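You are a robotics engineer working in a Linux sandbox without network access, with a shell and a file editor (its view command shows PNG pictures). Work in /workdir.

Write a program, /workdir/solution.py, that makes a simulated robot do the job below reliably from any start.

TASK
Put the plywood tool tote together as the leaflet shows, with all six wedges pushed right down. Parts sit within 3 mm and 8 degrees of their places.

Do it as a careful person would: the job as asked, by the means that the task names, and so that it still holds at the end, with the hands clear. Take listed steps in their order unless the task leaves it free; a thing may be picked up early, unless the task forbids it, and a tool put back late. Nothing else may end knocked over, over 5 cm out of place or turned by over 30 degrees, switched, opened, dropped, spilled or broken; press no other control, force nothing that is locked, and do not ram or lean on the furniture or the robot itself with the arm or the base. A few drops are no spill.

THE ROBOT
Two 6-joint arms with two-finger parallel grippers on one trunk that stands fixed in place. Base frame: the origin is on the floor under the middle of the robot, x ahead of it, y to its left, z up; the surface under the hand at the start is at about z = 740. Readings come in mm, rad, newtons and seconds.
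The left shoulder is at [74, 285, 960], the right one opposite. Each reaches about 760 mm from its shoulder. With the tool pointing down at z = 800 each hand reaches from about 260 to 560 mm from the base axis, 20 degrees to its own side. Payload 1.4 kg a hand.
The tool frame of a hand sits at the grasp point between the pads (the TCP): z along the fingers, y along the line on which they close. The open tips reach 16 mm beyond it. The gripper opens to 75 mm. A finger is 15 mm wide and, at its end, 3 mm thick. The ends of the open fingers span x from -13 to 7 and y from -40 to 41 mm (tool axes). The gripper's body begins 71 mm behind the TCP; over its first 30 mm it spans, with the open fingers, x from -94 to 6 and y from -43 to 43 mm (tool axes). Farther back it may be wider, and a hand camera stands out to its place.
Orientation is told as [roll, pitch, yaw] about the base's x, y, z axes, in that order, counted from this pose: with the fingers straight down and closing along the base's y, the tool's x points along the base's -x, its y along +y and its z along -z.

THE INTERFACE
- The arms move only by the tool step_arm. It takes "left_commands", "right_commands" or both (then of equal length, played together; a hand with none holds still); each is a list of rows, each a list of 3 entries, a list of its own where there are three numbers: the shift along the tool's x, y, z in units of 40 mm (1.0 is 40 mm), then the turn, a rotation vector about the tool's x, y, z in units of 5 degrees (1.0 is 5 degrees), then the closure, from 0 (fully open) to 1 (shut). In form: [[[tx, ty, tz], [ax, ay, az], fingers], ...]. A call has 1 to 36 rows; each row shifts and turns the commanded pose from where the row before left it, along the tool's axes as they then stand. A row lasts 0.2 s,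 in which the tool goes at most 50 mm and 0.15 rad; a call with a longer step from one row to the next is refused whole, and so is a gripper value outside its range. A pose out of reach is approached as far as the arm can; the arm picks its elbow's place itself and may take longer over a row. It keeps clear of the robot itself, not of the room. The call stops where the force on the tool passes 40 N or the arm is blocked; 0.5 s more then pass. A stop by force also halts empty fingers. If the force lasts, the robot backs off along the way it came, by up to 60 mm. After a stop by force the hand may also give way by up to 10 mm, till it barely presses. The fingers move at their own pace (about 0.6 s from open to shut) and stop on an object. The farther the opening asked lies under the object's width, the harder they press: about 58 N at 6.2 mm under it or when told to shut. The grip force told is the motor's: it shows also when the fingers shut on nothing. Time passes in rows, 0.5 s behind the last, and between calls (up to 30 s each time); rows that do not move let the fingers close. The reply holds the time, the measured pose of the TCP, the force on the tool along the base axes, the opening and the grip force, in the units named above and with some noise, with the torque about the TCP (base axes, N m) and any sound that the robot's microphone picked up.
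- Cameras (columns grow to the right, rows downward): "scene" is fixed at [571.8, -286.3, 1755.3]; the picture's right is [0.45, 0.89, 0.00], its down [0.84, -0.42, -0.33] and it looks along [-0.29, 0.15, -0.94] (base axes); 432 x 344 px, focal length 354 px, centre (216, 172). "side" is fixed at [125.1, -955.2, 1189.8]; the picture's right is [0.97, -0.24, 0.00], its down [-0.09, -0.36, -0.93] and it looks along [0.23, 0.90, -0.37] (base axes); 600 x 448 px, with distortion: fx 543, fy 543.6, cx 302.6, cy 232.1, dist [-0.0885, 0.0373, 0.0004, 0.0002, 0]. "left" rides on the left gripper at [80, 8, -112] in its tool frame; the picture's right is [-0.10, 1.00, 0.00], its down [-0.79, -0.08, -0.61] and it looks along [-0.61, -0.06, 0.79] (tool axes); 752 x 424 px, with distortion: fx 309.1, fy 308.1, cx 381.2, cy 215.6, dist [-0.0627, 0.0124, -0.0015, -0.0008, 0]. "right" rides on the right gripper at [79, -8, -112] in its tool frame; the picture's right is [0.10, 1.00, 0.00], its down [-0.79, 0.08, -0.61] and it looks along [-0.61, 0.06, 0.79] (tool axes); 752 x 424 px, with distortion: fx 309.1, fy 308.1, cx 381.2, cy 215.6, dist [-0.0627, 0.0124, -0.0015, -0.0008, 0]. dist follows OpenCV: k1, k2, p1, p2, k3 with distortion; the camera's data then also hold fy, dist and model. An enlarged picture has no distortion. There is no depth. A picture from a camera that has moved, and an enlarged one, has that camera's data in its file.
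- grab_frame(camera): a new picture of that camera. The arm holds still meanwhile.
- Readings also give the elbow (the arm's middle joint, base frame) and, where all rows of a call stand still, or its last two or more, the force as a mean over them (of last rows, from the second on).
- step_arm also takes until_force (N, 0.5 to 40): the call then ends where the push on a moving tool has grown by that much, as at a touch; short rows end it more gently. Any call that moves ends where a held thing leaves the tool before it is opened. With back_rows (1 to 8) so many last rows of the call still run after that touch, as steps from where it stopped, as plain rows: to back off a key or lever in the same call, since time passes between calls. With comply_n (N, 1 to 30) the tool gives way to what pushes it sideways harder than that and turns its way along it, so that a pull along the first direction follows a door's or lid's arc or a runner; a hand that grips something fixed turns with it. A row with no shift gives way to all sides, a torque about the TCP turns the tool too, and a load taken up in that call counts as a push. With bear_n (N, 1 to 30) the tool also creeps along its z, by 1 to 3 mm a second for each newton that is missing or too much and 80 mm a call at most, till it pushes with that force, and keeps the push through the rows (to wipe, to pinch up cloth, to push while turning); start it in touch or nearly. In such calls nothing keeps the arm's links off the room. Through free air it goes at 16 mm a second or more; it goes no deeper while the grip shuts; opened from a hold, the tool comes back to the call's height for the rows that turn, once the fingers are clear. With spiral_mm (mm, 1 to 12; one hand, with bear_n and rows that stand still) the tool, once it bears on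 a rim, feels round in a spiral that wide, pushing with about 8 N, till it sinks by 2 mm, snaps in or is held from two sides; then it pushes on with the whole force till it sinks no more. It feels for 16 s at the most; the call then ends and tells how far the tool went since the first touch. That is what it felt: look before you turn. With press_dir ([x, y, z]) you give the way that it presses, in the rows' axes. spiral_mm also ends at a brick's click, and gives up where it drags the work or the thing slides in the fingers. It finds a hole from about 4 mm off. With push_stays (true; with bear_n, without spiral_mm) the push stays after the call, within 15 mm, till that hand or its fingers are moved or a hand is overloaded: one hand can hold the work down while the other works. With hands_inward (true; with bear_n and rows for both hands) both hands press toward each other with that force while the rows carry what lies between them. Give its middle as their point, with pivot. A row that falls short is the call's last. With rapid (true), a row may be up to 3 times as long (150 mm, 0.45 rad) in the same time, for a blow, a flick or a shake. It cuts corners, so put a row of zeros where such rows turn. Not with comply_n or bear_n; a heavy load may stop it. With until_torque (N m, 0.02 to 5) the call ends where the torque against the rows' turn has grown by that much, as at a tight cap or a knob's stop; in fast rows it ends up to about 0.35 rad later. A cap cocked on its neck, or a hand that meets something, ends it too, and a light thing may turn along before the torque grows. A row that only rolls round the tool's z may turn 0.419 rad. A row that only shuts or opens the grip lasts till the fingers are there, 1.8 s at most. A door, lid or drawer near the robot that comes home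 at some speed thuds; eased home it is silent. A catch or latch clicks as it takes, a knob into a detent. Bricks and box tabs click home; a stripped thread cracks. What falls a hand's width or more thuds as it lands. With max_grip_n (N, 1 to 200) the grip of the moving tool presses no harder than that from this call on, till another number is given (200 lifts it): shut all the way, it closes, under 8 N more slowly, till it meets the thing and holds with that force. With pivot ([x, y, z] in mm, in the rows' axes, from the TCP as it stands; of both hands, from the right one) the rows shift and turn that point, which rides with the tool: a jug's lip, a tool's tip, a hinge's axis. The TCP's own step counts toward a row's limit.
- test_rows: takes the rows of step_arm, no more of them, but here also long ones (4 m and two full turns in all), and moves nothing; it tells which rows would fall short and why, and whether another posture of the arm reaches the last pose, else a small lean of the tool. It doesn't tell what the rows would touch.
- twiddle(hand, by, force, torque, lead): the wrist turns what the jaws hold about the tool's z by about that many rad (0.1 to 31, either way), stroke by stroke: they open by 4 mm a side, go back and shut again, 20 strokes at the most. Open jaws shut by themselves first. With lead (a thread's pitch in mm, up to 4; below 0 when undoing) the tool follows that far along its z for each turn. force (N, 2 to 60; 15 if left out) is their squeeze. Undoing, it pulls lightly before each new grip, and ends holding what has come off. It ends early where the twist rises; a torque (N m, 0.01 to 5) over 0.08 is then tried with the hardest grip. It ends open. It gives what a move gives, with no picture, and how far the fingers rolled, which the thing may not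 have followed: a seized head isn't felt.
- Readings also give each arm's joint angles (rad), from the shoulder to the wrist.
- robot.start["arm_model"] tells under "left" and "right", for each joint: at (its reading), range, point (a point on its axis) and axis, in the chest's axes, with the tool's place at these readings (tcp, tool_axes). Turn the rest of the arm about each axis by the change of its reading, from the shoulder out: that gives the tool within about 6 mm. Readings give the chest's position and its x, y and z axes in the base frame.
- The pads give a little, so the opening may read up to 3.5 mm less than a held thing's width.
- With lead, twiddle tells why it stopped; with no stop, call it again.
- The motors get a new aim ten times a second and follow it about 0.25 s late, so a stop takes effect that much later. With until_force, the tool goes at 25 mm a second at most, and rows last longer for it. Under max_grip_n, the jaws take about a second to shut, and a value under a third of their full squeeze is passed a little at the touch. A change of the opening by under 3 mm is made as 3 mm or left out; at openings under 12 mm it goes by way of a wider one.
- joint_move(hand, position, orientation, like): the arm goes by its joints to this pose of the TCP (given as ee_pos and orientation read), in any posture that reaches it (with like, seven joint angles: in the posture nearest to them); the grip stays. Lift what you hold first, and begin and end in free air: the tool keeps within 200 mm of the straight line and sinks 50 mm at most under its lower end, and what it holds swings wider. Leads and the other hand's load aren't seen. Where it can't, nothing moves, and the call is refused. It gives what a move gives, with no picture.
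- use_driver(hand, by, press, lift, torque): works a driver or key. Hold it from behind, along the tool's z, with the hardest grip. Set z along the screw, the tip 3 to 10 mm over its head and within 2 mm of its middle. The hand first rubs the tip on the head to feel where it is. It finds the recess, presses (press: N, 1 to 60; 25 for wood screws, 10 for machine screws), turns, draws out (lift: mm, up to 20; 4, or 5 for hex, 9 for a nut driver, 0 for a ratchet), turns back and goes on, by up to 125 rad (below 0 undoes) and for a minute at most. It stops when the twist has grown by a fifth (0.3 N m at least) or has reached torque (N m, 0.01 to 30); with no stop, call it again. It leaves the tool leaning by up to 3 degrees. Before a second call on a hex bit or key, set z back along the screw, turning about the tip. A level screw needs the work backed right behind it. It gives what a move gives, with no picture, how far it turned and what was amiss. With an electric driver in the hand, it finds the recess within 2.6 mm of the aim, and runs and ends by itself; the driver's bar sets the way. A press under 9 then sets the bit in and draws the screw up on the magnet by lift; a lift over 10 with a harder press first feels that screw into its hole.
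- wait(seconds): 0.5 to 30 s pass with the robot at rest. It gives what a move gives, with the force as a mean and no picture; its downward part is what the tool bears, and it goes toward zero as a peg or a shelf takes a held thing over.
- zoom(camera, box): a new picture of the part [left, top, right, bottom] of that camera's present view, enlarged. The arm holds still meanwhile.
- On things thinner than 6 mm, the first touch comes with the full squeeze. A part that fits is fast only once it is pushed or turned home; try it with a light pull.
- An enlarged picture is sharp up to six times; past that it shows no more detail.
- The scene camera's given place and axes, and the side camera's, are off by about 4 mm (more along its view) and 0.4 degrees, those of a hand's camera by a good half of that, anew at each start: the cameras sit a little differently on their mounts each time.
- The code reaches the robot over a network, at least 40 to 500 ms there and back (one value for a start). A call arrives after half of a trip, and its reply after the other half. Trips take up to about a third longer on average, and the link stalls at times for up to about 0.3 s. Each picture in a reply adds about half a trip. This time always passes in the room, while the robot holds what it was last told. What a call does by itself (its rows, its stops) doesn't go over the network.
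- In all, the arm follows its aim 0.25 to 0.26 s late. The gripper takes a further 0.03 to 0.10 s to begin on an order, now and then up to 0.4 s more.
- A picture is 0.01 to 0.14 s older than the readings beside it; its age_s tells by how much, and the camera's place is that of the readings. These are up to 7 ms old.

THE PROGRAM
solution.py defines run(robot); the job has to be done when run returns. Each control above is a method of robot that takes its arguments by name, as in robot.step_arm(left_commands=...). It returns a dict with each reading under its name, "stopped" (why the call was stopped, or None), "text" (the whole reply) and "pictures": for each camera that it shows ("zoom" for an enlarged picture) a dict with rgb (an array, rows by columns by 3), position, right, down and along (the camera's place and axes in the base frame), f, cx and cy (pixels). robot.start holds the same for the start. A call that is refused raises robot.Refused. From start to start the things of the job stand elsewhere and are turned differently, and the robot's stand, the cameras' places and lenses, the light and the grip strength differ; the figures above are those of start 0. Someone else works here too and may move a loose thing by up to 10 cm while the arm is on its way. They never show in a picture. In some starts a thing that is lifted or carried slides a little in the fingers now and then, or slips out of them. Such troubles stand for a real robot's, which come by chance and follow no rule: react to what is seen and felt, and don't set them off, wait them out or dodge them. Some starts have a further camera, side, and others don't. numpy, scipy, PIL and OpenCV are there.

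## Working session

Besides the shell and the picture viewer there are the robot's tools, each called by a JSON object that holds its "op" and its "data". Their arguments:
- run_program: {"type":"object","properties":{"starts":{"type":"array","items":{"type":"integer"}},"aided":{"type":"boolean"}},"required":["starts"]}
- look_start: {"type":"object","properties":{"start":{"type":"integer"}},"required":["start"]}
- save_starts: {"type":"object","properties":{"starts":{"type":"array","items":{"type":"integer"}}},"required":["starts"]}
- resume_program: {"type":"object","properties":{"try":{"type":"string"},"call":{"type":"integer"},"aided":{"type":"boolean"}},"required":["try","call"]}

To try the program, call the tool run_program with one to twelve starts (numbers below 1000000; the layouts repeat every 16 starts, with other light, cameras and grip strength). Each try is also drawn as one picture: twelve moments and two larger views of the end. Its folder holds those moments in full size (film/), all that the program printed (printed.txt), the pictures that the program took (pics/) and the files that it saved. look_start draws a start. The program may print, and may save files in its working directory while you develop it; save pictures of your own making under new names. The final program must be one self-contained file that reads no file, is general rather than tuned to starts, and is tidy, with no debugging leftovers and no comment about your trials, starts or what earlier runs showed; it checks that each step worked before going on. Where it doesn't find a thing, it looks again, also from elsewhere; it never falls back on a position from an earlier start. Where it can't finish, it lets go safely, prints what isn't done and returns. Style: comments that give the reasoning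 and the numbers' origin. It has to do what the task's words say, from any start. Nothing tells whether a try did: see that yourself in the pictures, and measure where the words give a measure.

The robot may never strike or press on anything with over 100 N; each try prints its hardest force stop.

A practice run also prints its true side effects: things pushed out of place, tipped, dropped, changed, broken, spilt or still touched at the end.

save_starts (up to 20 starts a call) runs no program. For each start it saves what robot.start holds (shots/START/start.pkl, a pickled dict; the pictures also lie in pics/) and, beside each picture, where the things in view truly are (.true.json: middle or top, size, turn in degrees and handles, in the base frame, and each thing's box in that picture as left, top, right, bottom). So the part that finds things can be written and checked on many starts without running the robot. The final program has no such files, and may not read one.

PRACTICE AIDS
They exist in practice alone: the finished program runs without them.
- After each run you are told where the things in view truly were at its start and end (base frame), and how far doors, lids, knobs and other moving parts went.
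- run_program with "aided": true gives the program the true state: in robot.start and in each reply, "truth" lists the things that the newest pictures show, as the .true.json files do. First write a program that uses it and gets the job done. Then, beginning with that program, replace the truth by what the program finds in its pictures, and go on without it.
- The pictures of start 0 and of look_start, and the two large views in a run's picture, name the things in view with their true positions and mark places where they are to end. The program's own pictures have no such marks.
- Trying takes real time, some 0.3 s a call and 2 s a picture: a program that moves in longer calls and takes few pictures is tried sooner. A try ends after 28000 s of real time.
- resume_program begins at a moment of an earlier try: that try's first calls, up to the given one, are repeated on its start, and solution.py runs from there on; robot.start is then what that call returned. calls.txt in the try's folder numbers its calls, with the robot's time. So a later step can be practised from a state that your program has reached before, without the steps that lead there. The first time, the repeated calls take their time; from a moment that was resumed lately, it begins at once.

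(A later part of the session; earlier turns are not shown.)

```bash
cd /workdir; cat src/c_fit.py src/d_kin.py
```

```text
# ---------------------------------------------------------------------------
# Fitting the models' edges to pictures
# ---------------------------------------------------------------------------

class Picture:
    """A picture and the body of the camera that took it; without rgb, one that is only thought of."""

    def __init__(self, data, camera):
        self.camera, self.rgb = camera, data.get("rgb")
        self.f = np.array([data["f"], data.get("fy") or data["f"]], float)
        # The given centre counts from the picture's corner, arrays from the first pixel's middle.
        self.centre = np.array([data["cx"], data["cy"]], float) - 0.5
        self.dist = np.array(data["dist"], float) if data.get("dist") is not None else np.zeros(5)
        self.size = np.array(data["size"] if self.rgb is None else self.rgb.shape[1::-1])
        if self.rgb is not None:
            # Logarithms make an edge in shadow as strong as one in the light. Shadows
            # hardly change the two colour ratios, so these count for more.
            r, g, b = cv2.split(np.log(cv2.GaussianBlur(self.rgb.astype(np.float32), (0, 0), 0.7) + 25))
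            self.tones = cv2.merge([(r + g + b) / 3, 1.2 * (r - b), 1.2 * (r - g)])

    def project(self, points):
        """Pixels and depths of points of the base frame."""
        local = apply(inv(self.camera.T), points)
        depth = local[..., 2]
        xy = np.clip(local[..., :2] / np.maximum(depth, 1.0)[..., None], -2, 2)
        x, y = xy[..., 0], xy[..., 1]
        k1, k2, p1, p2, k3 = self.dist
        r2 = x * x + y * y
        radial = 1 + r2 * (k1 + r2 * (k2 + r2 * k3))
        bent = np.stack([x * radial + 2 * p1 * x * y + p2 * (r2 + 2 * x * x),
                         y * radial + p1 * (r2 + 2 * y * y) + 2 * p2 * x * y], -1)
        return bent * self.f + self.centre, depth

    def within(self, pixels, depth, border=2):
        return (depth > 25) & (pixels > border).all(-1) & (pixels < self.size - 1 - border).all(-1)

    def rays(self, pixels):
        """Directions, in the base frame, of pixels (n, 2)."""
        K = np.array([[self.f[0], 0, self.centre[0]], [0, self.f[1], self.centre[1]], [0, 0, 1]])
        xy = cv2.undistortPoints(np.asarray(pixels, float).reshape(-1, 1, 2), K, self.dist)[:, 0]
        return np.c_[xy, np.ones(len(xy))] @ self.camera.T[:3, :3].T

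    def sample(self, image, pixels):
        pixels = pixels.astype(np.float32)
        return cv2.remap(image, pixels[..., 0], pixels[..., 1], cv2.INTER_LINEAR, borderMode=cv2.BORDER_REPLICATE)


def lens_of(data):
    return {**{key: data.get(key) for key in ("f", "fy", "cx", "cy", "dist")}, "size": data["rgb"].shape[1::-1]}


def unhidden(eye, points, bodies):
    """Which points none of the bodies hides from the eye."""
    seen = np.ones(len(points), bool)
    rays = points - eye
    lengths = norm(rays, axis=1)
    for body in bodies:
        T = body.T
        middle = apply(T, body.shape.middle) - eye
        nearest = rays * (np.clip(rays @ middle / lengths ** 2, 0, 1))[:, None]
        near = seen & (norm(nearest - middle, axis=1) < body.shape.radius + body.margin + 1)
        if near.any():
            back = inv(T)
            seen[near] = ~body.shape.hides(apply(back, eye), apply(back, points[near]), body.margin)
    return seen


def loose(shift, degrees, axes=None, pivot=(0, 0, 0)):
    """How far a pose may be off (one sigma), as columns of twists. The numbers
    hold along and about the given axes; the turns go round pivot, which is
    told from the body's origin in base axes."""
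    axes = np.eye(3) if axes is None else axes[:3, :3]
    shift, turn = np.broadcast_to(shift, 3), np.broadcast_to(degrees, 3) * DEG
    columns = [np.r_[axes[:, i] * shift[i], 0, 0, 0] for i in range(3) if shift[i]]
    columns += [turn[i] * np.r_[cross(np.asarray(pivot, float), axes[:, i]), axes[:, i]] for i in range(3) if turn[i]]
    return np.array(columns).T


def on_table(shift, degrees):
    return loose((shift, shift, 0), (0, 0, degrees))


class Fit:
    """Moves the free bodies (a dict of body: twists from loose()) till the edges
    of the shown bodies lie on edges in the pictures. Ply layers and shadows give
    false edges, so each model point keeps several candidates, and many poses
    are tried before the best few are polished."""

    PEAKS = 6           # candidate edges kept for a model point
    CLUTTER = 0.25      # strength that explains a point no better than chance
    WEIGHT = 0.25       # neighbouring points share their errors, so each counts a quarter

    def __init__(self, pictures, shown, hiding, free, tries=3):
        self.pictures, self.shown, self.hiding = pictures, shown, hiding
        self.free = sorted(free, key=lambda b: sum(b.rides_on(other) for other in free))
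        self.basis = [free[b] for b in self.free]
        self.before = [(b.local, b.T[:3, :3]) for b in self.free]
        ends = np.cumsum([0] + [b.shape[1] for b in self.basis])
        self.spans = [slice(a, b) for a, b in zip(ends, ends[1:])]
        self.size = ends[-1]
        self.random = np.random.default_rng(0)
        if tries:
            self._solve(tries)

    def undo(self):
        for body, (local, _) in zip(self.free, self.before):
            body.local = local

    def _place(self, z):
        self.undo()
        for body, basis, span in zip(self.free, self.basis, self.spans):
            body.T = twisted(body.T, basis @ z[span])

    def _points(self, picture):
        """Visible edge points: pixels, normals, lengths, errors (px, half of one being noise), derivatives, owners, places."""
        camera = picture.camera.T
        eye = camera[:3, 3]
        rows, owners = [], []
        for k, body in enumerate(self.shown):
            T, e = body.T, body.shape.edge
            to_eye = apply(inv(T), eye) - e[:, :3]
            n1, n2 = e[:, 6:9], e[:, 9:12]
            f1, f2 = (to_eye * n1).sum(1, keepdims=True), (to_eye * n2).sum(1, keepdims=True)
            # A rounded edge shows where the line of sight grazes it.
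            grazing = np.abs(f2) * n1 + np.abs(f1) * n2
            inset = e[:, 13:] * (grazing / norm(grazing, axis=1, keepdims=True) - n1 - n2)
            facing = np.maximum(f1, f2)[:, 0] > 0.03 * norm(to_eye, axis=1)
            # Real edges are some 0.2 mm vague; where a rounded one parts two faces in view, the light decides its place.
            vague = 0.2 + 0.4 * e[:, 13:] * (np.minimum(f1, f2) > 0)
            row = [apply(T, e[:, :3] + inset), e[:, 3:6] @ T[:3, :3].T * e[:, 12:13], apply(T, e[:, :3]), vague]
            rows.append(np.hstack(row)[facing])
            owners.append(np.full(facing.sum(), k))
        rows, owners = np.vstack(rows), np.concatenate(owners)
        pixels, depth = picture.project(rows[:, :3])
        span = picture.project(rows[:, :3] + rows[:, 3:6] / 2)[0] - picture.project(rows[:, :3] - rows[:, 3:6] / 2)[0]
        keep = picture.within(pixels, depth) & (norm(span, axis=1) > 1.0)
        keep[keep] = unhidden(eye, rows[keep, 6:9], self.hiding)
        points, owners, pixels, depth, span = rows[keep, :3], owners[keep], pixels[keep], depth[keep], span[keep]
        normal = span[:, ::-1] * (-1, 1) / norm(span, axis=1)[:, None]
        slope = np.stack([((picture.project(points + 0.1 * a)[0] - pixels) * normal).sum(1) * 10 for a in (X, Y, Z)], 1)
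        J = np.zeros((len(points), self.size))
        for body, basis, columns in zip(self.free, self.basis, self.spans):
            sign = np.array([b.rides_on(body) for b in self.shown], float)[owners] - picture.camera.rides_on(body)
            J[:, columns] = sign[:, None] * np.hstack([slope, cross(points - body.T[:3, 3], slope)]) @ basis
        return pixels, normal, span, np.hypot(0.5, rows[keep, 9] * picture.f[0] / depth), J, owners, points

    def _peaks(self, picture, pixels, normal, span, reach):
        """The strongest edges across each model point: offsets in pixels and strengths from 0 to 1."""
        most = int(min(max(reach.max(), self.PEAKS), 120)) + 2
        offsets = np.arange(-most - 1, most + 2)
        line = pixels[:, None] + offsets[None, :, None] * normal[:, None]
        profile = sum(picture.sample(picture.tones, line + t * span[:, None]) for t in (-0.32, -0.16, 0, 0.16, 0.32)) / 5
        step = norm(profile[:, 2:] - profile[:, :-2], axis=2)
        left, here, right = step[:, :-2], step[:, 1:-1], step[:, 2:]
        offsets = offsets[2:-2]
        peak = (here > left) & (here >= right) & (np.abs(offsets) <= reach[:, None])
        strength = np.where(peak, here ** 2 / (here ** 2 + 0.07 ** 2), 0)
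        best = np.argsort(-strength * (1 - 0.3 * np.abs(offsets) / reach[:, None]), axis=1)[:, :self.PEAKS]
        place = offsets + 0.5 * (right - left) / np.maximum(2 * here - left - right, 1e-6)
        return np.take_along_axis(place, best, 1), np.take_along_axis(strength, best, 1)

    def _measure(self, z, spread):
        """Looks for edges round the pose z, as far as a covariance of z says they may be."""
        self._place(z)
        found = []
        for picture in self.pictures:
            pixels, normal, span, fine, J, owners, points = self._points(picture)
            if len(pixels):
                doubt = np.sqrt(((J @ spread) * J).sum(1))
                place, strength = self._peaks(picture, pixels, normal, span, 3 * doubt + 4 * fine + 1)
                found.append((place + (J @ z)[:, None], strength, J, fine, doubt, owners, points))
        if not found:
            return False
        self.place, self.strength, self.J, self.fine, self.doubt, self.owners, self.points = map(np.concatenate, zip(*found))
        return True

    def _match(self, zs, width, rows=slice(None)):
        miss = (self.place[rows][None] - (zs @ self.J[rows].T)[..., None]).astype(np.float32)
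        like = self.strength[rows].astype(np.float32) * np.exp(-0.5 * (miss / width[rows, None].astype(np.float32)) ** 2)
        return miss, like

    def _score(self, zs, width, rows=slice(None), stride=1):
        like = self._match(zs, width, rows)[1].max(2)
        return self.WEIGHT * stride * np.log1p(like / self.CLUTTER).sum(1) - 0.5 * (zs ** 2).sum(1)

    def _descend(self, zs, width, steps):
        for _ in range(steps):
            miss, like = self._match(zs, width)
            total = like.sum(2) + self.CLUTTER
            weight = self.WEIGHT * (1 - self.CLUTTER / total) / width ** 2
            pull = self.WEIGHT * (like * miss).sum(2) / total / width ** 2
            H = (self.J.T * weight[:, None]) @ self.J + np.eye(self.size)
            zs = zs + np.linalg.solve(H, (pull @ self.J - zs)[..., None])[..., 0]
        return zs, H

    def _search(self, z, spread, count, keep):
        """The best distinct poses near z, from count random ones."""
        zs = z + self.random.standard_normal((count, self.size)) @ np.linalg.cholesky(spread).T * 1.2
        zs[0] = z
        stride = max(1, len(self.J) // 250)
        scores = self._score(zs, np.hypot(self.fine, 0.35 * self.doubt), slice(None, None, stride), stride)
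        scores[0] = np.inf
        zs = zs[np.argsort(-scores)]
        for share, survivors in ((0.35, 24), (0.17, 16), (0.08, 10), (0.03, 8)):
            width = np.hypot(self.fine, share * self.doubt)
            zs = self._descend(zs[:survivors], width, 3)[0]
            zs = zs[np.argsort(-self._score(zs, width))]
            moved = zs @ self.J.T / width
            zs = zs[[k for k in range(len(zs)) if all(np.abs(moved[k] - m).mean() > 0.3 for m in moved[:k])]]
        return zs[:keep]

    def _solve(self, tries):
        self.z, self.spread = np.zeros(self.size), np.eye(self.size)
        self.score, self.support, self.hits = 0.0, np.zeros(0), np.zeros(0, int)
        if not self._measure(self.z, self.spread):
            return
        first = np.linalg.inv((self.J.T / np.hypot(2 * self.fine, 0.2 * self.doubt) ** 2) @ self.J * 8 / len(self.J)
                              + np.eye(self.size))
        results = []
        for z in self._search(self.z, self.spread, 400, tries):
            if self._measure(z, first):
                z = self._search(z, first, 60, 1)[0]
                if self._measure(z, 1e-6 * first):
                    zs, H = self._descend(z[None], self.fine, 4)
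                    like = self._match(zs, 1.5 * self.fine)[1][0].max(1)
                    results.append((self._score(zs, self.fine)[0], zs[0], np.linalg.inv(H[0]), like, self.owners))
        if results:
            self.score, self.z, self.spread, self.support, self.hits = max(results, key=lambda r: r[0])
        self._place(self.z)

    def foreseen(self):
        """The covariance that the pictures would give if half of the edges in view were found."""
        H = np.eye(self.size)
        for picture in self.pictures:
            fine, J = self._points(picture)[3:5]
            H += 0.5 * self.WEIGHT * (J.T / fine ** 2) @ J
        return np.linalg.inv(H)

    def doubt_between(self, body, other, points, spread):
        """Covariances (n, 3, 3) of the body's place against the other's, at each of the points."""
        J = np.zeros((len(points), self.size, 3))
        for free, basis, columns in zip(self.free, self.basis, self.spans):
            moves = basis[:3].T + cross(basis[3:].T[None], (points - free.T[:3, 3])[:, None])
            J[:, columns] = (body.rides_on(free) - other.rides_on(free)) * moves
        return J.transpose(0, 2, 1) @ spread @ J

    def seen(self, *bodies):
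        """How many of the bodies' edge points are in view, and the share of them that lie on an edge."""
        theirs = self.support[np.isin(self.hits, [k for k, body in enumerate(self.shown) if body in bodies])]
        return len(theirs), float((theirs > 0.25).mean()) if len(theirs) else 0.0

    def agrees(self, bodies, least, share):
        count, found = self.seen(*bodies)
        return count >= least and found >= share


# ---------------------------------------------------------------------------
# Kinematics. Lengths and ranges are those of robot.start["arm_model"]. The six
# angles are: swing about the upright, shoulder, elbow and wrist pitch, wrist
# yaw, and roll; with the last two the same way round for both arms.
# ---------------------------------------------------------------------------

SHOULDER_OUT, UPPER_ARM, WRIST_LINK = 20.0, 264.0, 74.0
FOREARM, FOREARM_BEND = np.hypot(245, 60), np.arctan2(60, 245)
WRIST_TO_TCP = np.array([44.0, 0.0, 166.3])     # tool axes
LOWEST = np.array([-148, -88, 2, -88, -88, -118]) * DEG
HIGHEST = np.array([148, 118, 175, 88, 88, 118]) * DEG


def forward(q, foot):
    """Tool poses, joint points and joint axes for angles q (..., 6); foot lies on the first axis."""
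    swing, shoulder, elbow, pitch, yaw, roll = np.moveaxis(np.asarray(q, float), -1, 0)[..., None]
    out = np.cos(swing) * X + np.sin(swing) * Y
    side = np.cos(swing) * Y - np.sin(swing) * X
    forearm = shoulder + elbow - FOREARM_BEND
    tilt = shoulder + elbow + pitch - np.pi / 2
    link, under = np.cos(tilt) * out - np.sin(tilt) * Z, -np.sin(tilt) * out - np.cos(tilt) * Z
    z, across = np.cos(yaw) * link + np.sin(yaw) * side, np.cos(yaw) * side - np.sin(yaw) * link
    x, y = np.cos(roll) * under + np.sin(roll) * across, np.cos(roll) * across - np.sin(roll) * under
    p1 = foot + SHOULDER_OUT * out
    p2 = p1 + UPPER_ARM * (np.sin(shoulder) * out + np.cos(shoulder) * Z)
    p3 = p2 + FOREARM * (np.sin(forearm) * out + np.cos(forearm) * Z)
    wrist = p3 + WRIST_LINK * link
    T = np.zeros(x.shape[:-1] + (4, 4))
    T[..., :3, :3] = np.stack([x, y, z], -1)
    T[..., :3, 3] = wrist + T[..., :3, :3] @ WRIST_TO_TCP
    T[..., 3, 3] = 1
    points = np.stack([foot + 0 * out, p1, p2, p3, wrist, wrist], -2)
    return T, points, np.stack([Z + 0 * out, side, side, side, -under, z], -2)


def inverse(T, foot):
    """The angles, elbow up, for tool poses (..., 4, 4); NaN where the arm is too short."""
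    x, y, z = (T[..., :3, i] for i in range(3))
    wrist = T[..., :3, 3] - T[..., :3, :3] @ WRIST_TO_TCP - foot
    swing = np.arctan2(wrist[..., 1], wrist[..., 0])
    out = np.cos(swing)[..., None] * X + np.sin(swing)[..., None] * Y
    side = cross(Z, out)
    yaw = np.arcsin(np.clip((z * side).sum(-1), -1, 1))
    roll = np.arctan2((x * side).sum(-1), (y * side).sum(-1))
    tilt = np.pi / 2 - np.arctan2((z * out).sum(-1), -z[..., 2])
    a = (wrist * out).sum(-1) - SHOULDER_OUT - WRIST_LINK * np.cos(tilt)
    b = wrist[..., 2] + WRIST_LINK * np.sin(tilt)
    fold = (a * a + b * b - UPPER_ARM ** 2 - FOREARM ** 2) / (2 * UPPER_ARM * FOREARM)
    fold = np.arccos(np.where(np.abs(fold) < 1, fold, np.nan))
    shoulder = np.arctan2(a, b) - np.arctan2(FOREARM * np.sin(fold), UPPER_ARM + FOREARM * np.cos(fold))
    elbow = fold + FOREARM_BEND
    return np.stack([swing, shoulder, elbow, tilt - shoulder - elbow + np.pi / 2, yaw, roll], -1)


def jacobian(q, foot):
    T, points, axes = forward(q, foot)
    return np.hstack([cross(axes, T[:3, 3] - points), axes]).T


def spare(q):
    """The least angle left to any joint's stop, or to a stretched elbow."""
    left = np.minimum(q - LOWEST, HIGHEST - q).min(-1)
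    return np.nan_to_num(np.minimum(left, (q[..., 2] - FOREARM_BEND) / 2 - 5 * DEG), nan=-1.0)
```

```bash
cd /workdir; cat src/e_arm.py
```

```text
# ---------------------------------------------------------------------------
# The robot's own shape, in tool axes, measured in pictures of it
# ---------------------------------------------------------------------------

FINGERTIP = 16.0        # beyond the TCP
# Sections of a finger: z, x of the flat side, x of the web's edge, inner and outer y.
FINGER_CUTS = np.array([(16, 5.1, -6.6, 0, 3.1), (-11, 5.5, -30.9, 1, 7.9), (-50, 6.4, -62.6, 3, 23.2)])


def finger_shape(sign):
    rings = [box(web, flat, sign * inner, sign * outer, z, z) for z, flat, web, inner, outer in FINGER_CUTS]
    base = box(-96, 7, sign * 3, sign * 24, -66, -50)
    shape = Shape([np.vstack(rings[:2]), np.vstack(rings[1:]), base], 3, least=4)
    # Only the long edges near the tip are sharp enough to be fitted.
    e = shape.edge
    shape.edge = e[(np.abs(e[:, 5]) > 0.3) & (e[:, 2] > np.where(e[:, 0] > 0, -50, -30))]
    return shape


def finger_points():
    """Points on both faces of the finger on the +y side, 8 mm apart at most so that no ply slips between."""
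    back = np.array([-16, -9, -2, 4, 11, 20, 30, 41, 48, 53, 63])
    webs = np.array([-7, -13, -19, -25, -32, -40, -50, -63, -78, -96, -96])
    points = []
    for z, web in zip(-back, webs):
        flat, inner, outer = (np.interp(-z, -FINGER_CUTS[:, 0], FINGER_CUTS[:, i]) for i in (1, 3, 4))
        points += [(x, y, z) for x in np.linspace(web, flat, int((flat - web) / 8) + 2) for y in (inner, outer)]
    return np.array(points)


FINGERS = [finger_shape(1), finger_shape(-1)]
FINGER_POINTS = finger_points()
PALM = Shape([box(-96, 8, -45, 45, -88, -63), box(-73, -15, -27, 27, -195, -88)])
STALK = Shape([box(-15, 72, -10, 10, -126, -116), box(71, 102, -19, 19, -137, -105)])
# Rails, motor, stalk and camera as balls: x, y, z, radius.
PALM_BALLS = np.array([(x, y, -76, 13) for x in np.linspace(-85, -4, 6) for y in np.linspace(-33, 33, 5)] +
                      [(-44, 0, z, 31) for z in (-105, -130, -155, -180)] + [(-84, 0, -95, 16)] +
                      [(x, 0, -121, 11) for x in (-5, 15, 35, 55)] + [(87, y, -121, 18) for y in (-8, 8)])


def hand_balls(opening, count):
    """Centres (count, m, 3) and radii (m) of a hand's balls in tool axes; the fingers' are points."""
    finger = FINGER_POINTS + np.broadcast_to(opening, count)[:, None, None] * Y / 2
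    centres = np.concatenate([finger, finger * (1, -1, 1), np.tile(PALM_BALLS[:, :3], (count, 1, 1))], 1)
    return centres, np.r_[np.zeros(2 * len(FINGER_POINTS)), PALM_BALLS[:, 3]]


# Upper arm, forearm and wrist, each with x along it from its first joint and y along that joint's axis.
LINKS = [Shape([box(-45, 305, -42, 42, -38, 38)]), Shape([box(0, 285, -38, 38, -35, 50)]),
         Shape([box(0, 107, -34, 34, -30, 97)])]
# The beam that carries the arms, with their two mounts and the post of the head.
TRUNK = Shape([box(-80, 165, -432, 432, -165, -110), box(-80, -10, -35, 35, -110, 600),
               box(10, 115, 245, 355, -110, 0), box(10, 115, -355, -245, -110, 0)])


# ---------------------------------------------------------------------------
# An arm: where its hand truly is, and how it is moved
# ---------------------------------------------------------------------------

STIFFNESS = np.array([80, 80, 80, 10, 10, 10.0])        # N m/rad, from pressing on the table
# Shaking the aim by a little more than each joint's friction lag keeps the joints
# from sticking. The signs make neighbouring joints cancel at the TCP.
SHAKE = np.array([0.55, 1.5, -1.0, 1.2, -1.2, 1.1]) * DEG
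LEAD = np.array([0.1, 0.2, 0.3, 0.1, 0.1, 0.1]) * DEG       # what a shaken joint still trails by as it goes
SHIFT_TURN = np.r_[1, 1, 1, DEG, DEG, DEG]
# The error between read and true pose: usual value and spread of each group of six
# numbers, from fitting the hand cameras' poses in many postures.
ERRORS = np.array([
    (np.r_[0, 0, 0, 0, -0.8, 0] * SHIFT_TURN, np.r_[5, 4, 2.5, 0.3, 0.4, 0.4] * SHIFT_TURN),    # the arm's foot
    (np.zeros(6), np.r_[0.5, 0.6, 0.8, 1.3, 2, 2.7] * DEG),                                     # joint zeros
    (np.r_[0.15, 0.04, 0.03, 0.4, 0.6, 0.35] * DEG, np.r_[0.1, 0.02, 0.02, 0.15, 0.25, 0.2] * DEG),     # give per N m
    (np.r_[0.14, 0, 0, 0.06, 0.04, 0.04] * DEG, np.r_[0.06, 0.01, 0.01, 0.03, 0.04, 0.04] * DEG),       # play
    (np.zeros(6), np.r_[0.7, 0.7, 1, 0.25, 0.25, 0.25] * SHIFT_TURN),                           # the hand on the wrist
    (np.zeros(6), np.r_[0.6, 0.6, 0.6, 0.13, 0.13, 0.13] * SHIFT_TURN)])                        # the rest, near here
HERE = slice(30, 36)


def holding_torques(q):
    """What the motors need to carry the arm (N m); the masses are estimates."""
    T, points, axes = forward(q, np.zeros(3))
    places = np.stack([points[..., 1:3, :].mean(-2), points[..., 2:4, :].mean(-2), points[..., 4, :],
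                       T[..., :3, :] @ (-44, 0, -105, 1)], -2)
    masses = np.array([1.2, 1.0, 0.5, 0.9]) * (np.array([1, 2, 3, 5]) >= np.arange(6)[:, None])
    moments = masses @ places - masses.sum(1)[:, None] * points
    return 9.81e-3 * (cross(moments, Z) * axes).sum(-1)


def link_frames(q, foot):
    """Frames of the three LINKS: (..., 3, 4, 4)."""
    _, points, axes = forward(q, foot)
    x = points[..., 2:5, :] - points[..., 1:4, :]
    x /= norm(x, axis=-1, keepdims=True)
    y = axes[..., 1:4, :]
    T = np.zeros(x.shape[:-1] + (4, 4))
    T[..., :3, :] = np.stack([x, y, cross(x, y), points[..., 1:4, :]], -1)
    T[..., 3, 3] = 1
    return T


def camera_pose(data):
    u, _, v = np.linalg.svd(np.array([data["right"], data["down"], data["along"]]).T)
    return pose(data["position"], u @ v)


def eased(count):
    """count steps from 0 to 1 that begin and end at half pace."""
    pace = np.ones(count)
    pace[[0, -1]] = 0.5
    return np.cumsum(pace) / pace.sum()


class Arm:
    def __init__(self, robot, side):
        start = robot.start
        self.robot, self.side, self.other = robot, side, None
        self.sign = 1 if side == "left" else -1
        self.foot = np.array(start["chest position"]) + np.array(start["arm_model"][side]["point"][0]) * (1, 1, 0)
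        self.error, self.doubt = ERRORS[:, 0].flatten(), np.diag(ERRORS[:, 1].flatten() ** 2)
        self.hand = Body(side + " hand", PALM, margin=2)
        self.camera = Body(side, None, inv(self.read_pose(start)) @ camera_pose(start["pictures"][side]), self.hand)
        self.fingers = [Body("finger", shape, parent=self.hand, margin=1) for shape in FINGERS]
        self.stalk = Body("stalk", STALK, parent=self.hand, margin=3)
        self.links = [Body("link", shape, margin=8) for shape in LINKS]
        self.bodies = [self.hand, self.stalk] + self.fingers + self.links
        self.q = self.aim = inverse(self.read_pose(start), self.foot)
        self.bias = np.zeros(6)     # what the aim has to lie beyond the angles wanted
        self.push = np.zeros(6)     # and what it lies farther still, to press on something
        self.opening, self.held, self.grasp = 75.0, None, None
        self.lie = None             # the held part's pose in the hand when that was last surely known
        self.goal, self.tries = None, 0     # the seat that the held part is meant for, and how often that was tried
        self.way_out = None         # in a tight place, the pose to which the hand can go straight back
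        self.failures = []          # poses at which a move has failed
        self.busy = False           # holding something down, or about to set a part in
        self.note(start)
        # The open fingers, always in view, show how the camera sits on the hand.
        fingers = [Body("finger", finger.shape, finger.T) for finger in self.fingers]
        fit = Fit([Picture(start["pictures"][side], self.camera)], fingers, fingers, {self.camera: loose(2.3, 0.23)})
        if not fit.agrees(fingers, 60, 0.6):
            fit.undo()

    def read_pose(self, reply):
        R = Rotation.from_euler("xyz", reply[self.side + "_orientation"]).as_matrix()
        return pose(reply[self.side + "_ee_pos"], R @ TOOL_DOWN)

    def note(self, reply):
        """Takes in new readings. What pictures told about the error just here fades with the way gone."""
        q = inverse(self.read_pose(reply), self.foot)
        gone = np.abs(q - self.q).max()
        if gone > 0.15 * DEG:
            kept = 0.85 * np.exp(-gone / (25 * DEG))
            self.error[HERE] *= kept
            self.doubt[HERE] *= kept
            self.doubt[:, HERE] *= kept
            self.doubt[HERE, HERE] += (1 - kept ** 2) * np.diag(ERRORS[5, 1] ** 2)
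        self.q, self.gap, self.joints = q, reply[self.side + "_finger_gap"], list(reply[self.side + "_joint angles"])
        for finger, sign in zip(self.fingers, (1, -1)):
            finger.local = pose(Y * sign * self.gap / 2)
        self.show(q, self.aim - q)
        if self.held and self.held.shape is BAR:
            self.follow_roll()

    def holds_by_edges(self):
        return self.held.shape is BAR and self.grasp["width"] > 21

    def follow_roll(self):
        """A bar that is held by two opposite edges may roll onto a pair of faces at any time; the gap tells which."""
        if 12 < self.gap < self.grasp["width"] - 2:
            self.grasp["width"], axis = (20, Y) if self.gap > 17.5 else (16, Z)
            closing = self.lie[1, :3]
            turn = pose(R=rot(X * np.arcsin(cross(closing, axis * np.sign(closing @ axis))[0])))
            self.grasp["T"], self.lie = turn @ self.grasp["T"], self.lie @ inv(turn)
            if self.held:
                self.held.local = self.lie

    def show(self, q, strain=0):
        """Puts the arm's bodies where they are at these readings."""
        self.hand.T = self.true_pose(q, strain)
        for link, T in zip(self.links, link_frames(q + self.error[6:12], self.foot)):
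            link.T = T

    def _model(self, q, strain):
        base, zeros, give, play, wrist, here = self.error.reshape(6, 6)
        torque = STIFFNESS * strain + holding_torques(q)
        slack = np.tanh(torque / (STIFFNESS * 0.25 * DEG))      # play is taken up within a quarter degree of strain
        q = q + zeros - give * torque - play * slack
        T = twisted(np.eye(4), base, self.foot) @ forward(q, self.foot)[0] @ pose(wrist[:3], rot(wrist[3:]))
        T[..., :3, :3] = rot(here[3:]) @ T[..., :3, :3]
        T[..., :3, 3] += here[:3]
        return T, q, torque, slack

    def true_pose(self, q, strain=0):
        return self._model(q, strain)[0]

    def _slopes(self):
        """How the hand's twist depends on the error's numbers."""
        T, q, torque, slack = self._model(self.q, self.aim - self.q)
        J = jacobian(q, self.foot)
        return np.hstack([loose(1, 1 / DEG, None, self.foot - T[:3, 3]), J, -J * torque, -J * slack,
                          loose(1, 1 / DEG, T), np.eye(6)])

    def looseness(self):
        H = self._slopes()
        return np.linalg.cholesky(H @ self.doubt @ H.T)

    def learn(self, basis, z, spread):
        """A Kalman step: a fit has found the hand at basis @ z from where it was thought to be."""
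        gain = self.doubt @ self._slopes().T @ np.linalg.inv(basis).T
        self.error = self.error + gain @ z
        self.doubt = self.doubt - gain @ (np.eye(6) - spread) @ gain.T
        self.show(self.q, self.aim - self.q)

    def reach(self, T, rounds=1):
        """The readings at which the hand truly is at the poses T; NaN where it is too far."""
        wanted = inverse(T, self.foot)
        q = wanted - self.error[6:12]
        for _ in range(rounds):
            q = q + wanted - inverse(self.true_pose(q, self.bias), self.foot)
        return q

    def angles(self, T):
        q = self.reach(T, 3)
        if not spare(q) > -3 * DEG:
            raise Trouble(f"the {self.side} hand can't reach {T[:3, 3].round()}")
        return q

    def run(self, path):
        """Plays aims, one a row. Returns why it was stopped, or None."""
        poses = [forward(self.aim, self.foot)[0]]
        for a, b in zip([self.aim] + list(path), path):
            step = difference(forward(b, self.foot)[0], poses[-1])
            count = int(max(norm(step[:3]) / 45, norm(step[3:]) / 0.135)) + 1     # a tenth under a row's limits
            poses += list(forward(a + np.outer(np.arange(1, count + 1) / count, b - a), self.foot)[0])
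        steps = [inv(a) @ b for a, b in zip(poses, poses[1:])]
        rows = [[(s[:3, 3] / 40).tolist(), (rotvec(s) / (5 * DEG)).tolist(), 1 - self.opening / 75] for s in steps]
        for first in range(0, len(rows), 36):
            reply = self.robot.step_arm(**{self.side + "_commands": rows[first:first + 36]})
            self.aim = inverse(poses[min(first + 36, len(rows))], self.foot)
            self.note(reply)
            self.other.note(reply)
            if reply["stopped"] or "out of reach" in reply["text"]:
                self.reset_aim()
                return reply["stopped"] or f"the {self.side} hand has fallen short of its aim"
        return None

    def reset_aim(self):
        """After a stop or a row that fell short the aim is unknown; a move by the joints to where the hand is sets it anew."""
        self.aim, self.bias, self.push = self.q, np.zeros(6), np.zeros(6)
        T = forward(self.q, self.foot)[0]
        orientation = Rotation.from_matrix(T[:3, :3] @ TOOL_DOWN).as_euler("xyz")
        try:
            self.note(self.robot.joint_move(hand=self.side, position=T[:3, 3].tolist(), orientation=orientation.tolist(), like=self.joints))
        except self.robot.Refused:
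            pass

    def follow(self, corners, room):
        """Moves by the joints through the corners. The arm trails by over a row and so cuts
        them; that is why it goes more slowly where room(angles) is scarce."""
        if not self.held and self.gap > self.opening + 5:       # the robot keeps off its body with the fingers as a call finds them
            self.run([self.aim])
        if self.is_astray():
            self.reset_aim()
        corners = np.array([self.q] + list(corners))
        fine = np.vstack([corners[:1]] + [np.linspace(a, b, 9)[1:] for a, b in zip(corners, corners[1:])])
        poses = forward(fine, self.foot)[0]
        steps = np.array([difference(b, a) for a, b in zip(poses, poses[1:])])
        rows = np.maximum(norm(steps[:, :3], axis=1) / 40, norm(steps[:, 3:], axis=1) / 0.125)
        rows = np.r_[0, np.cumsum(rows / np.clip(room((fine[1:] + fine[:-1]) / 2) / 30, 0.3, 1))]
        self.bias = self.bias * np.exp(-rows[-1] / 15)
        at = eased(int(rows[-1]) + 2) * rows[-1]
        path = np.stack([np.interp(at, rows, column) for column in fine.T], 1)
        stopped = self.run([q + self.allowance(q) for q in path])
        if not stopped and self.is_astray():
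            self.reset_aim()
            return f"the {self.side} hand hasn't got to its aim"
        return stopped

    def is_astray(self):
        """In free air friction holds a joint back by under 2 degrees. A row that the robot bends round
        its own body is not always reported, but all later rows then start from another pose."""
        return np.abs(self.aim - self.q - self.allowance(self.q)).max() > 2.2 * DEG

    def allowance(self, q):
        """What the aim has to lie beyond the angles q for the soft joints to get there with their load."""
        if not self.held:
            return self.bias
        lever = forward(q, self.foot)[0][:3, :3] @ apply(self.held.local, self.held.shape.middle)
        return self.bias + self.yielding(q, WEIGHTS[self.held.shape] * Z, lever)

    def yielding(self, q, force, lever):
        """How far the joints give under a force that acts at lever from the TCP."""
        return jacobian(q, self.foot).T @ np.r_[force, cross(lever, force)] / 1000 / STIFFNESS

    def line(self, T, pace=20.0, shake=0.0, calm=0, force=np.zeros(3), point=None):
        """Moves straight to the true pose T at pace mm a row, shaking the aim by a share of SHAKE;
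        calm more rows let the shaking die down there. It then presses at the point with force (N)."""
        start = self.hand.T
        way = difference(T, start)
        count = int(max(norm(way[:3]), 300 * norm(way[3:])) / pace) + 1
        path = [self.angles(twisted(start, way * share)) for share in eased(count)]
        path = np.array(path + path[-1:] * (calm + bool(shake)))
        push = self.yielding(path[-1], force, FINGERTIP * T[:3, 2] if point is None else point - T[:3, 3])
        J = jacobian(path[-1], self.foot)
        # The soft wrist needs an aim far beyond the touch; at 120 mm or 20 degrees the robot calls it blocked.
        push /= max(1, norm(J[:3] @ push) / 85, norm(J[3:] @ push) / (14 * DEG))
        swings = np.r_[np.full(count, shake), np.linspace(shake, 0.2 * shake, calm), [0] * bool(shake)]
        swings *= (-1) ** np.arange(len(path))
        rising = np.minimum(np.arange(1, len(path) + 1) / min(max(count, 4), len(path)), 1)
        pushes, self.push = self.push + np.outer(rising, push - self.push), push
        lead = np.outer(np.arange(len(path)) < count, LEAD * np.tanh((path[-1] - self.q) / (0.4 * DEG)))
        return self.run(path + self.allowance(path[-1]) + np.outer(swings, SHAKE) + lead + pushes)

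    def stir(self, axis, radius):
        """Takes the aim twice round a circle about the axis, as one feels for an opening."""
        rows = np.arange(1, 21)
        size = np.minimum(np.minimum(rows, rows[-1] - rows) / 3, 1)
        spoke = radius * unit(cross(axis, X + Z))       # neither an upright nor a level axis lies along this
        circle = [np.r_[rot(axis * row * np.pi / 4) @ spoke, 0, 0, 0] for row in rows]
        swings = np.linalg.solve(jacobian(self.q, self.foot), np.transpose(circle)).T + np.outer((-1) ** rows, SHAKE)
        return self.run(self.aim + size[:, None] * swings)

    def settle(self, T, miss, tries=3):
        """Comes to rest at T, again and again till miss() is under 1."""
        for _ in range(tries):
            stopped = self.line(T, 10, 1.0, 6)
            if stopped:
                return stopped
            if miss() < 1:
                break
            if norm(self.hand.T[:3, 3] - T[:3, 3]) > 12:        # twice what friction and load explain
                return "the hand has met something"
            # What is left is part load and part chance, so only a share of it goes into the bias.
            self.bias = np.clip(self.bias + 0.7 * (self.angles(T) - self.q), -1.5 * DEG, 1.5 * DEG)
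        return None

    def relax(self):
        """Takes the strain out, so that nothing springs when the fingers open."""
        self.push = np.zeros(6)
        return self.run([(self.aim + self.q) / 2, self.q + self.allowance(self.q)])

    def set_opening(self, opening):
        self.opening = opening
        return self.run([self.aim])

    def has_hold(self):
        return -3.8 < self.gap - self.grasp["width"] < 2        # the pads give by up to 3.5 mm

    def balls(self, q, opening, load=True):
        """The arm at angles q (n, 6) as balls: centres (n, m, 3) and radii (m)."""
        T, q = self._model(np.atleast_2d(q), 0)[:2]
        local, radii = hand_balls(opening, len(q))
        if load and self.held:
            outline = apply(self.held.local, self.held.shape.outline)
            local = np.concatenate([local, np.tile(outline, (len(q), 1, 1))], 1)
            radii = np.r_[radii, np.zeros(len(outline))]
        _, joints, axes = forward(q, self.foot + self.error[:3])
        along = np.linspace(0.2, 1, 5)[:, None]
        links = [joints[:, None, 1] + (0.5 + along / 2) * (joints[:, None, 2] - joints[:, None, 1]),
                 joints[:, None, 2] + along * (joints[:, None, 3] - joints[:, None, 2]),
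                 joints[:, None, 4] + 62 * axes[:, None, 4]]
        return np.concatenate([carried(T, local)] + links, 1), np.r_[radii, np.full(11, 45.0)]
```

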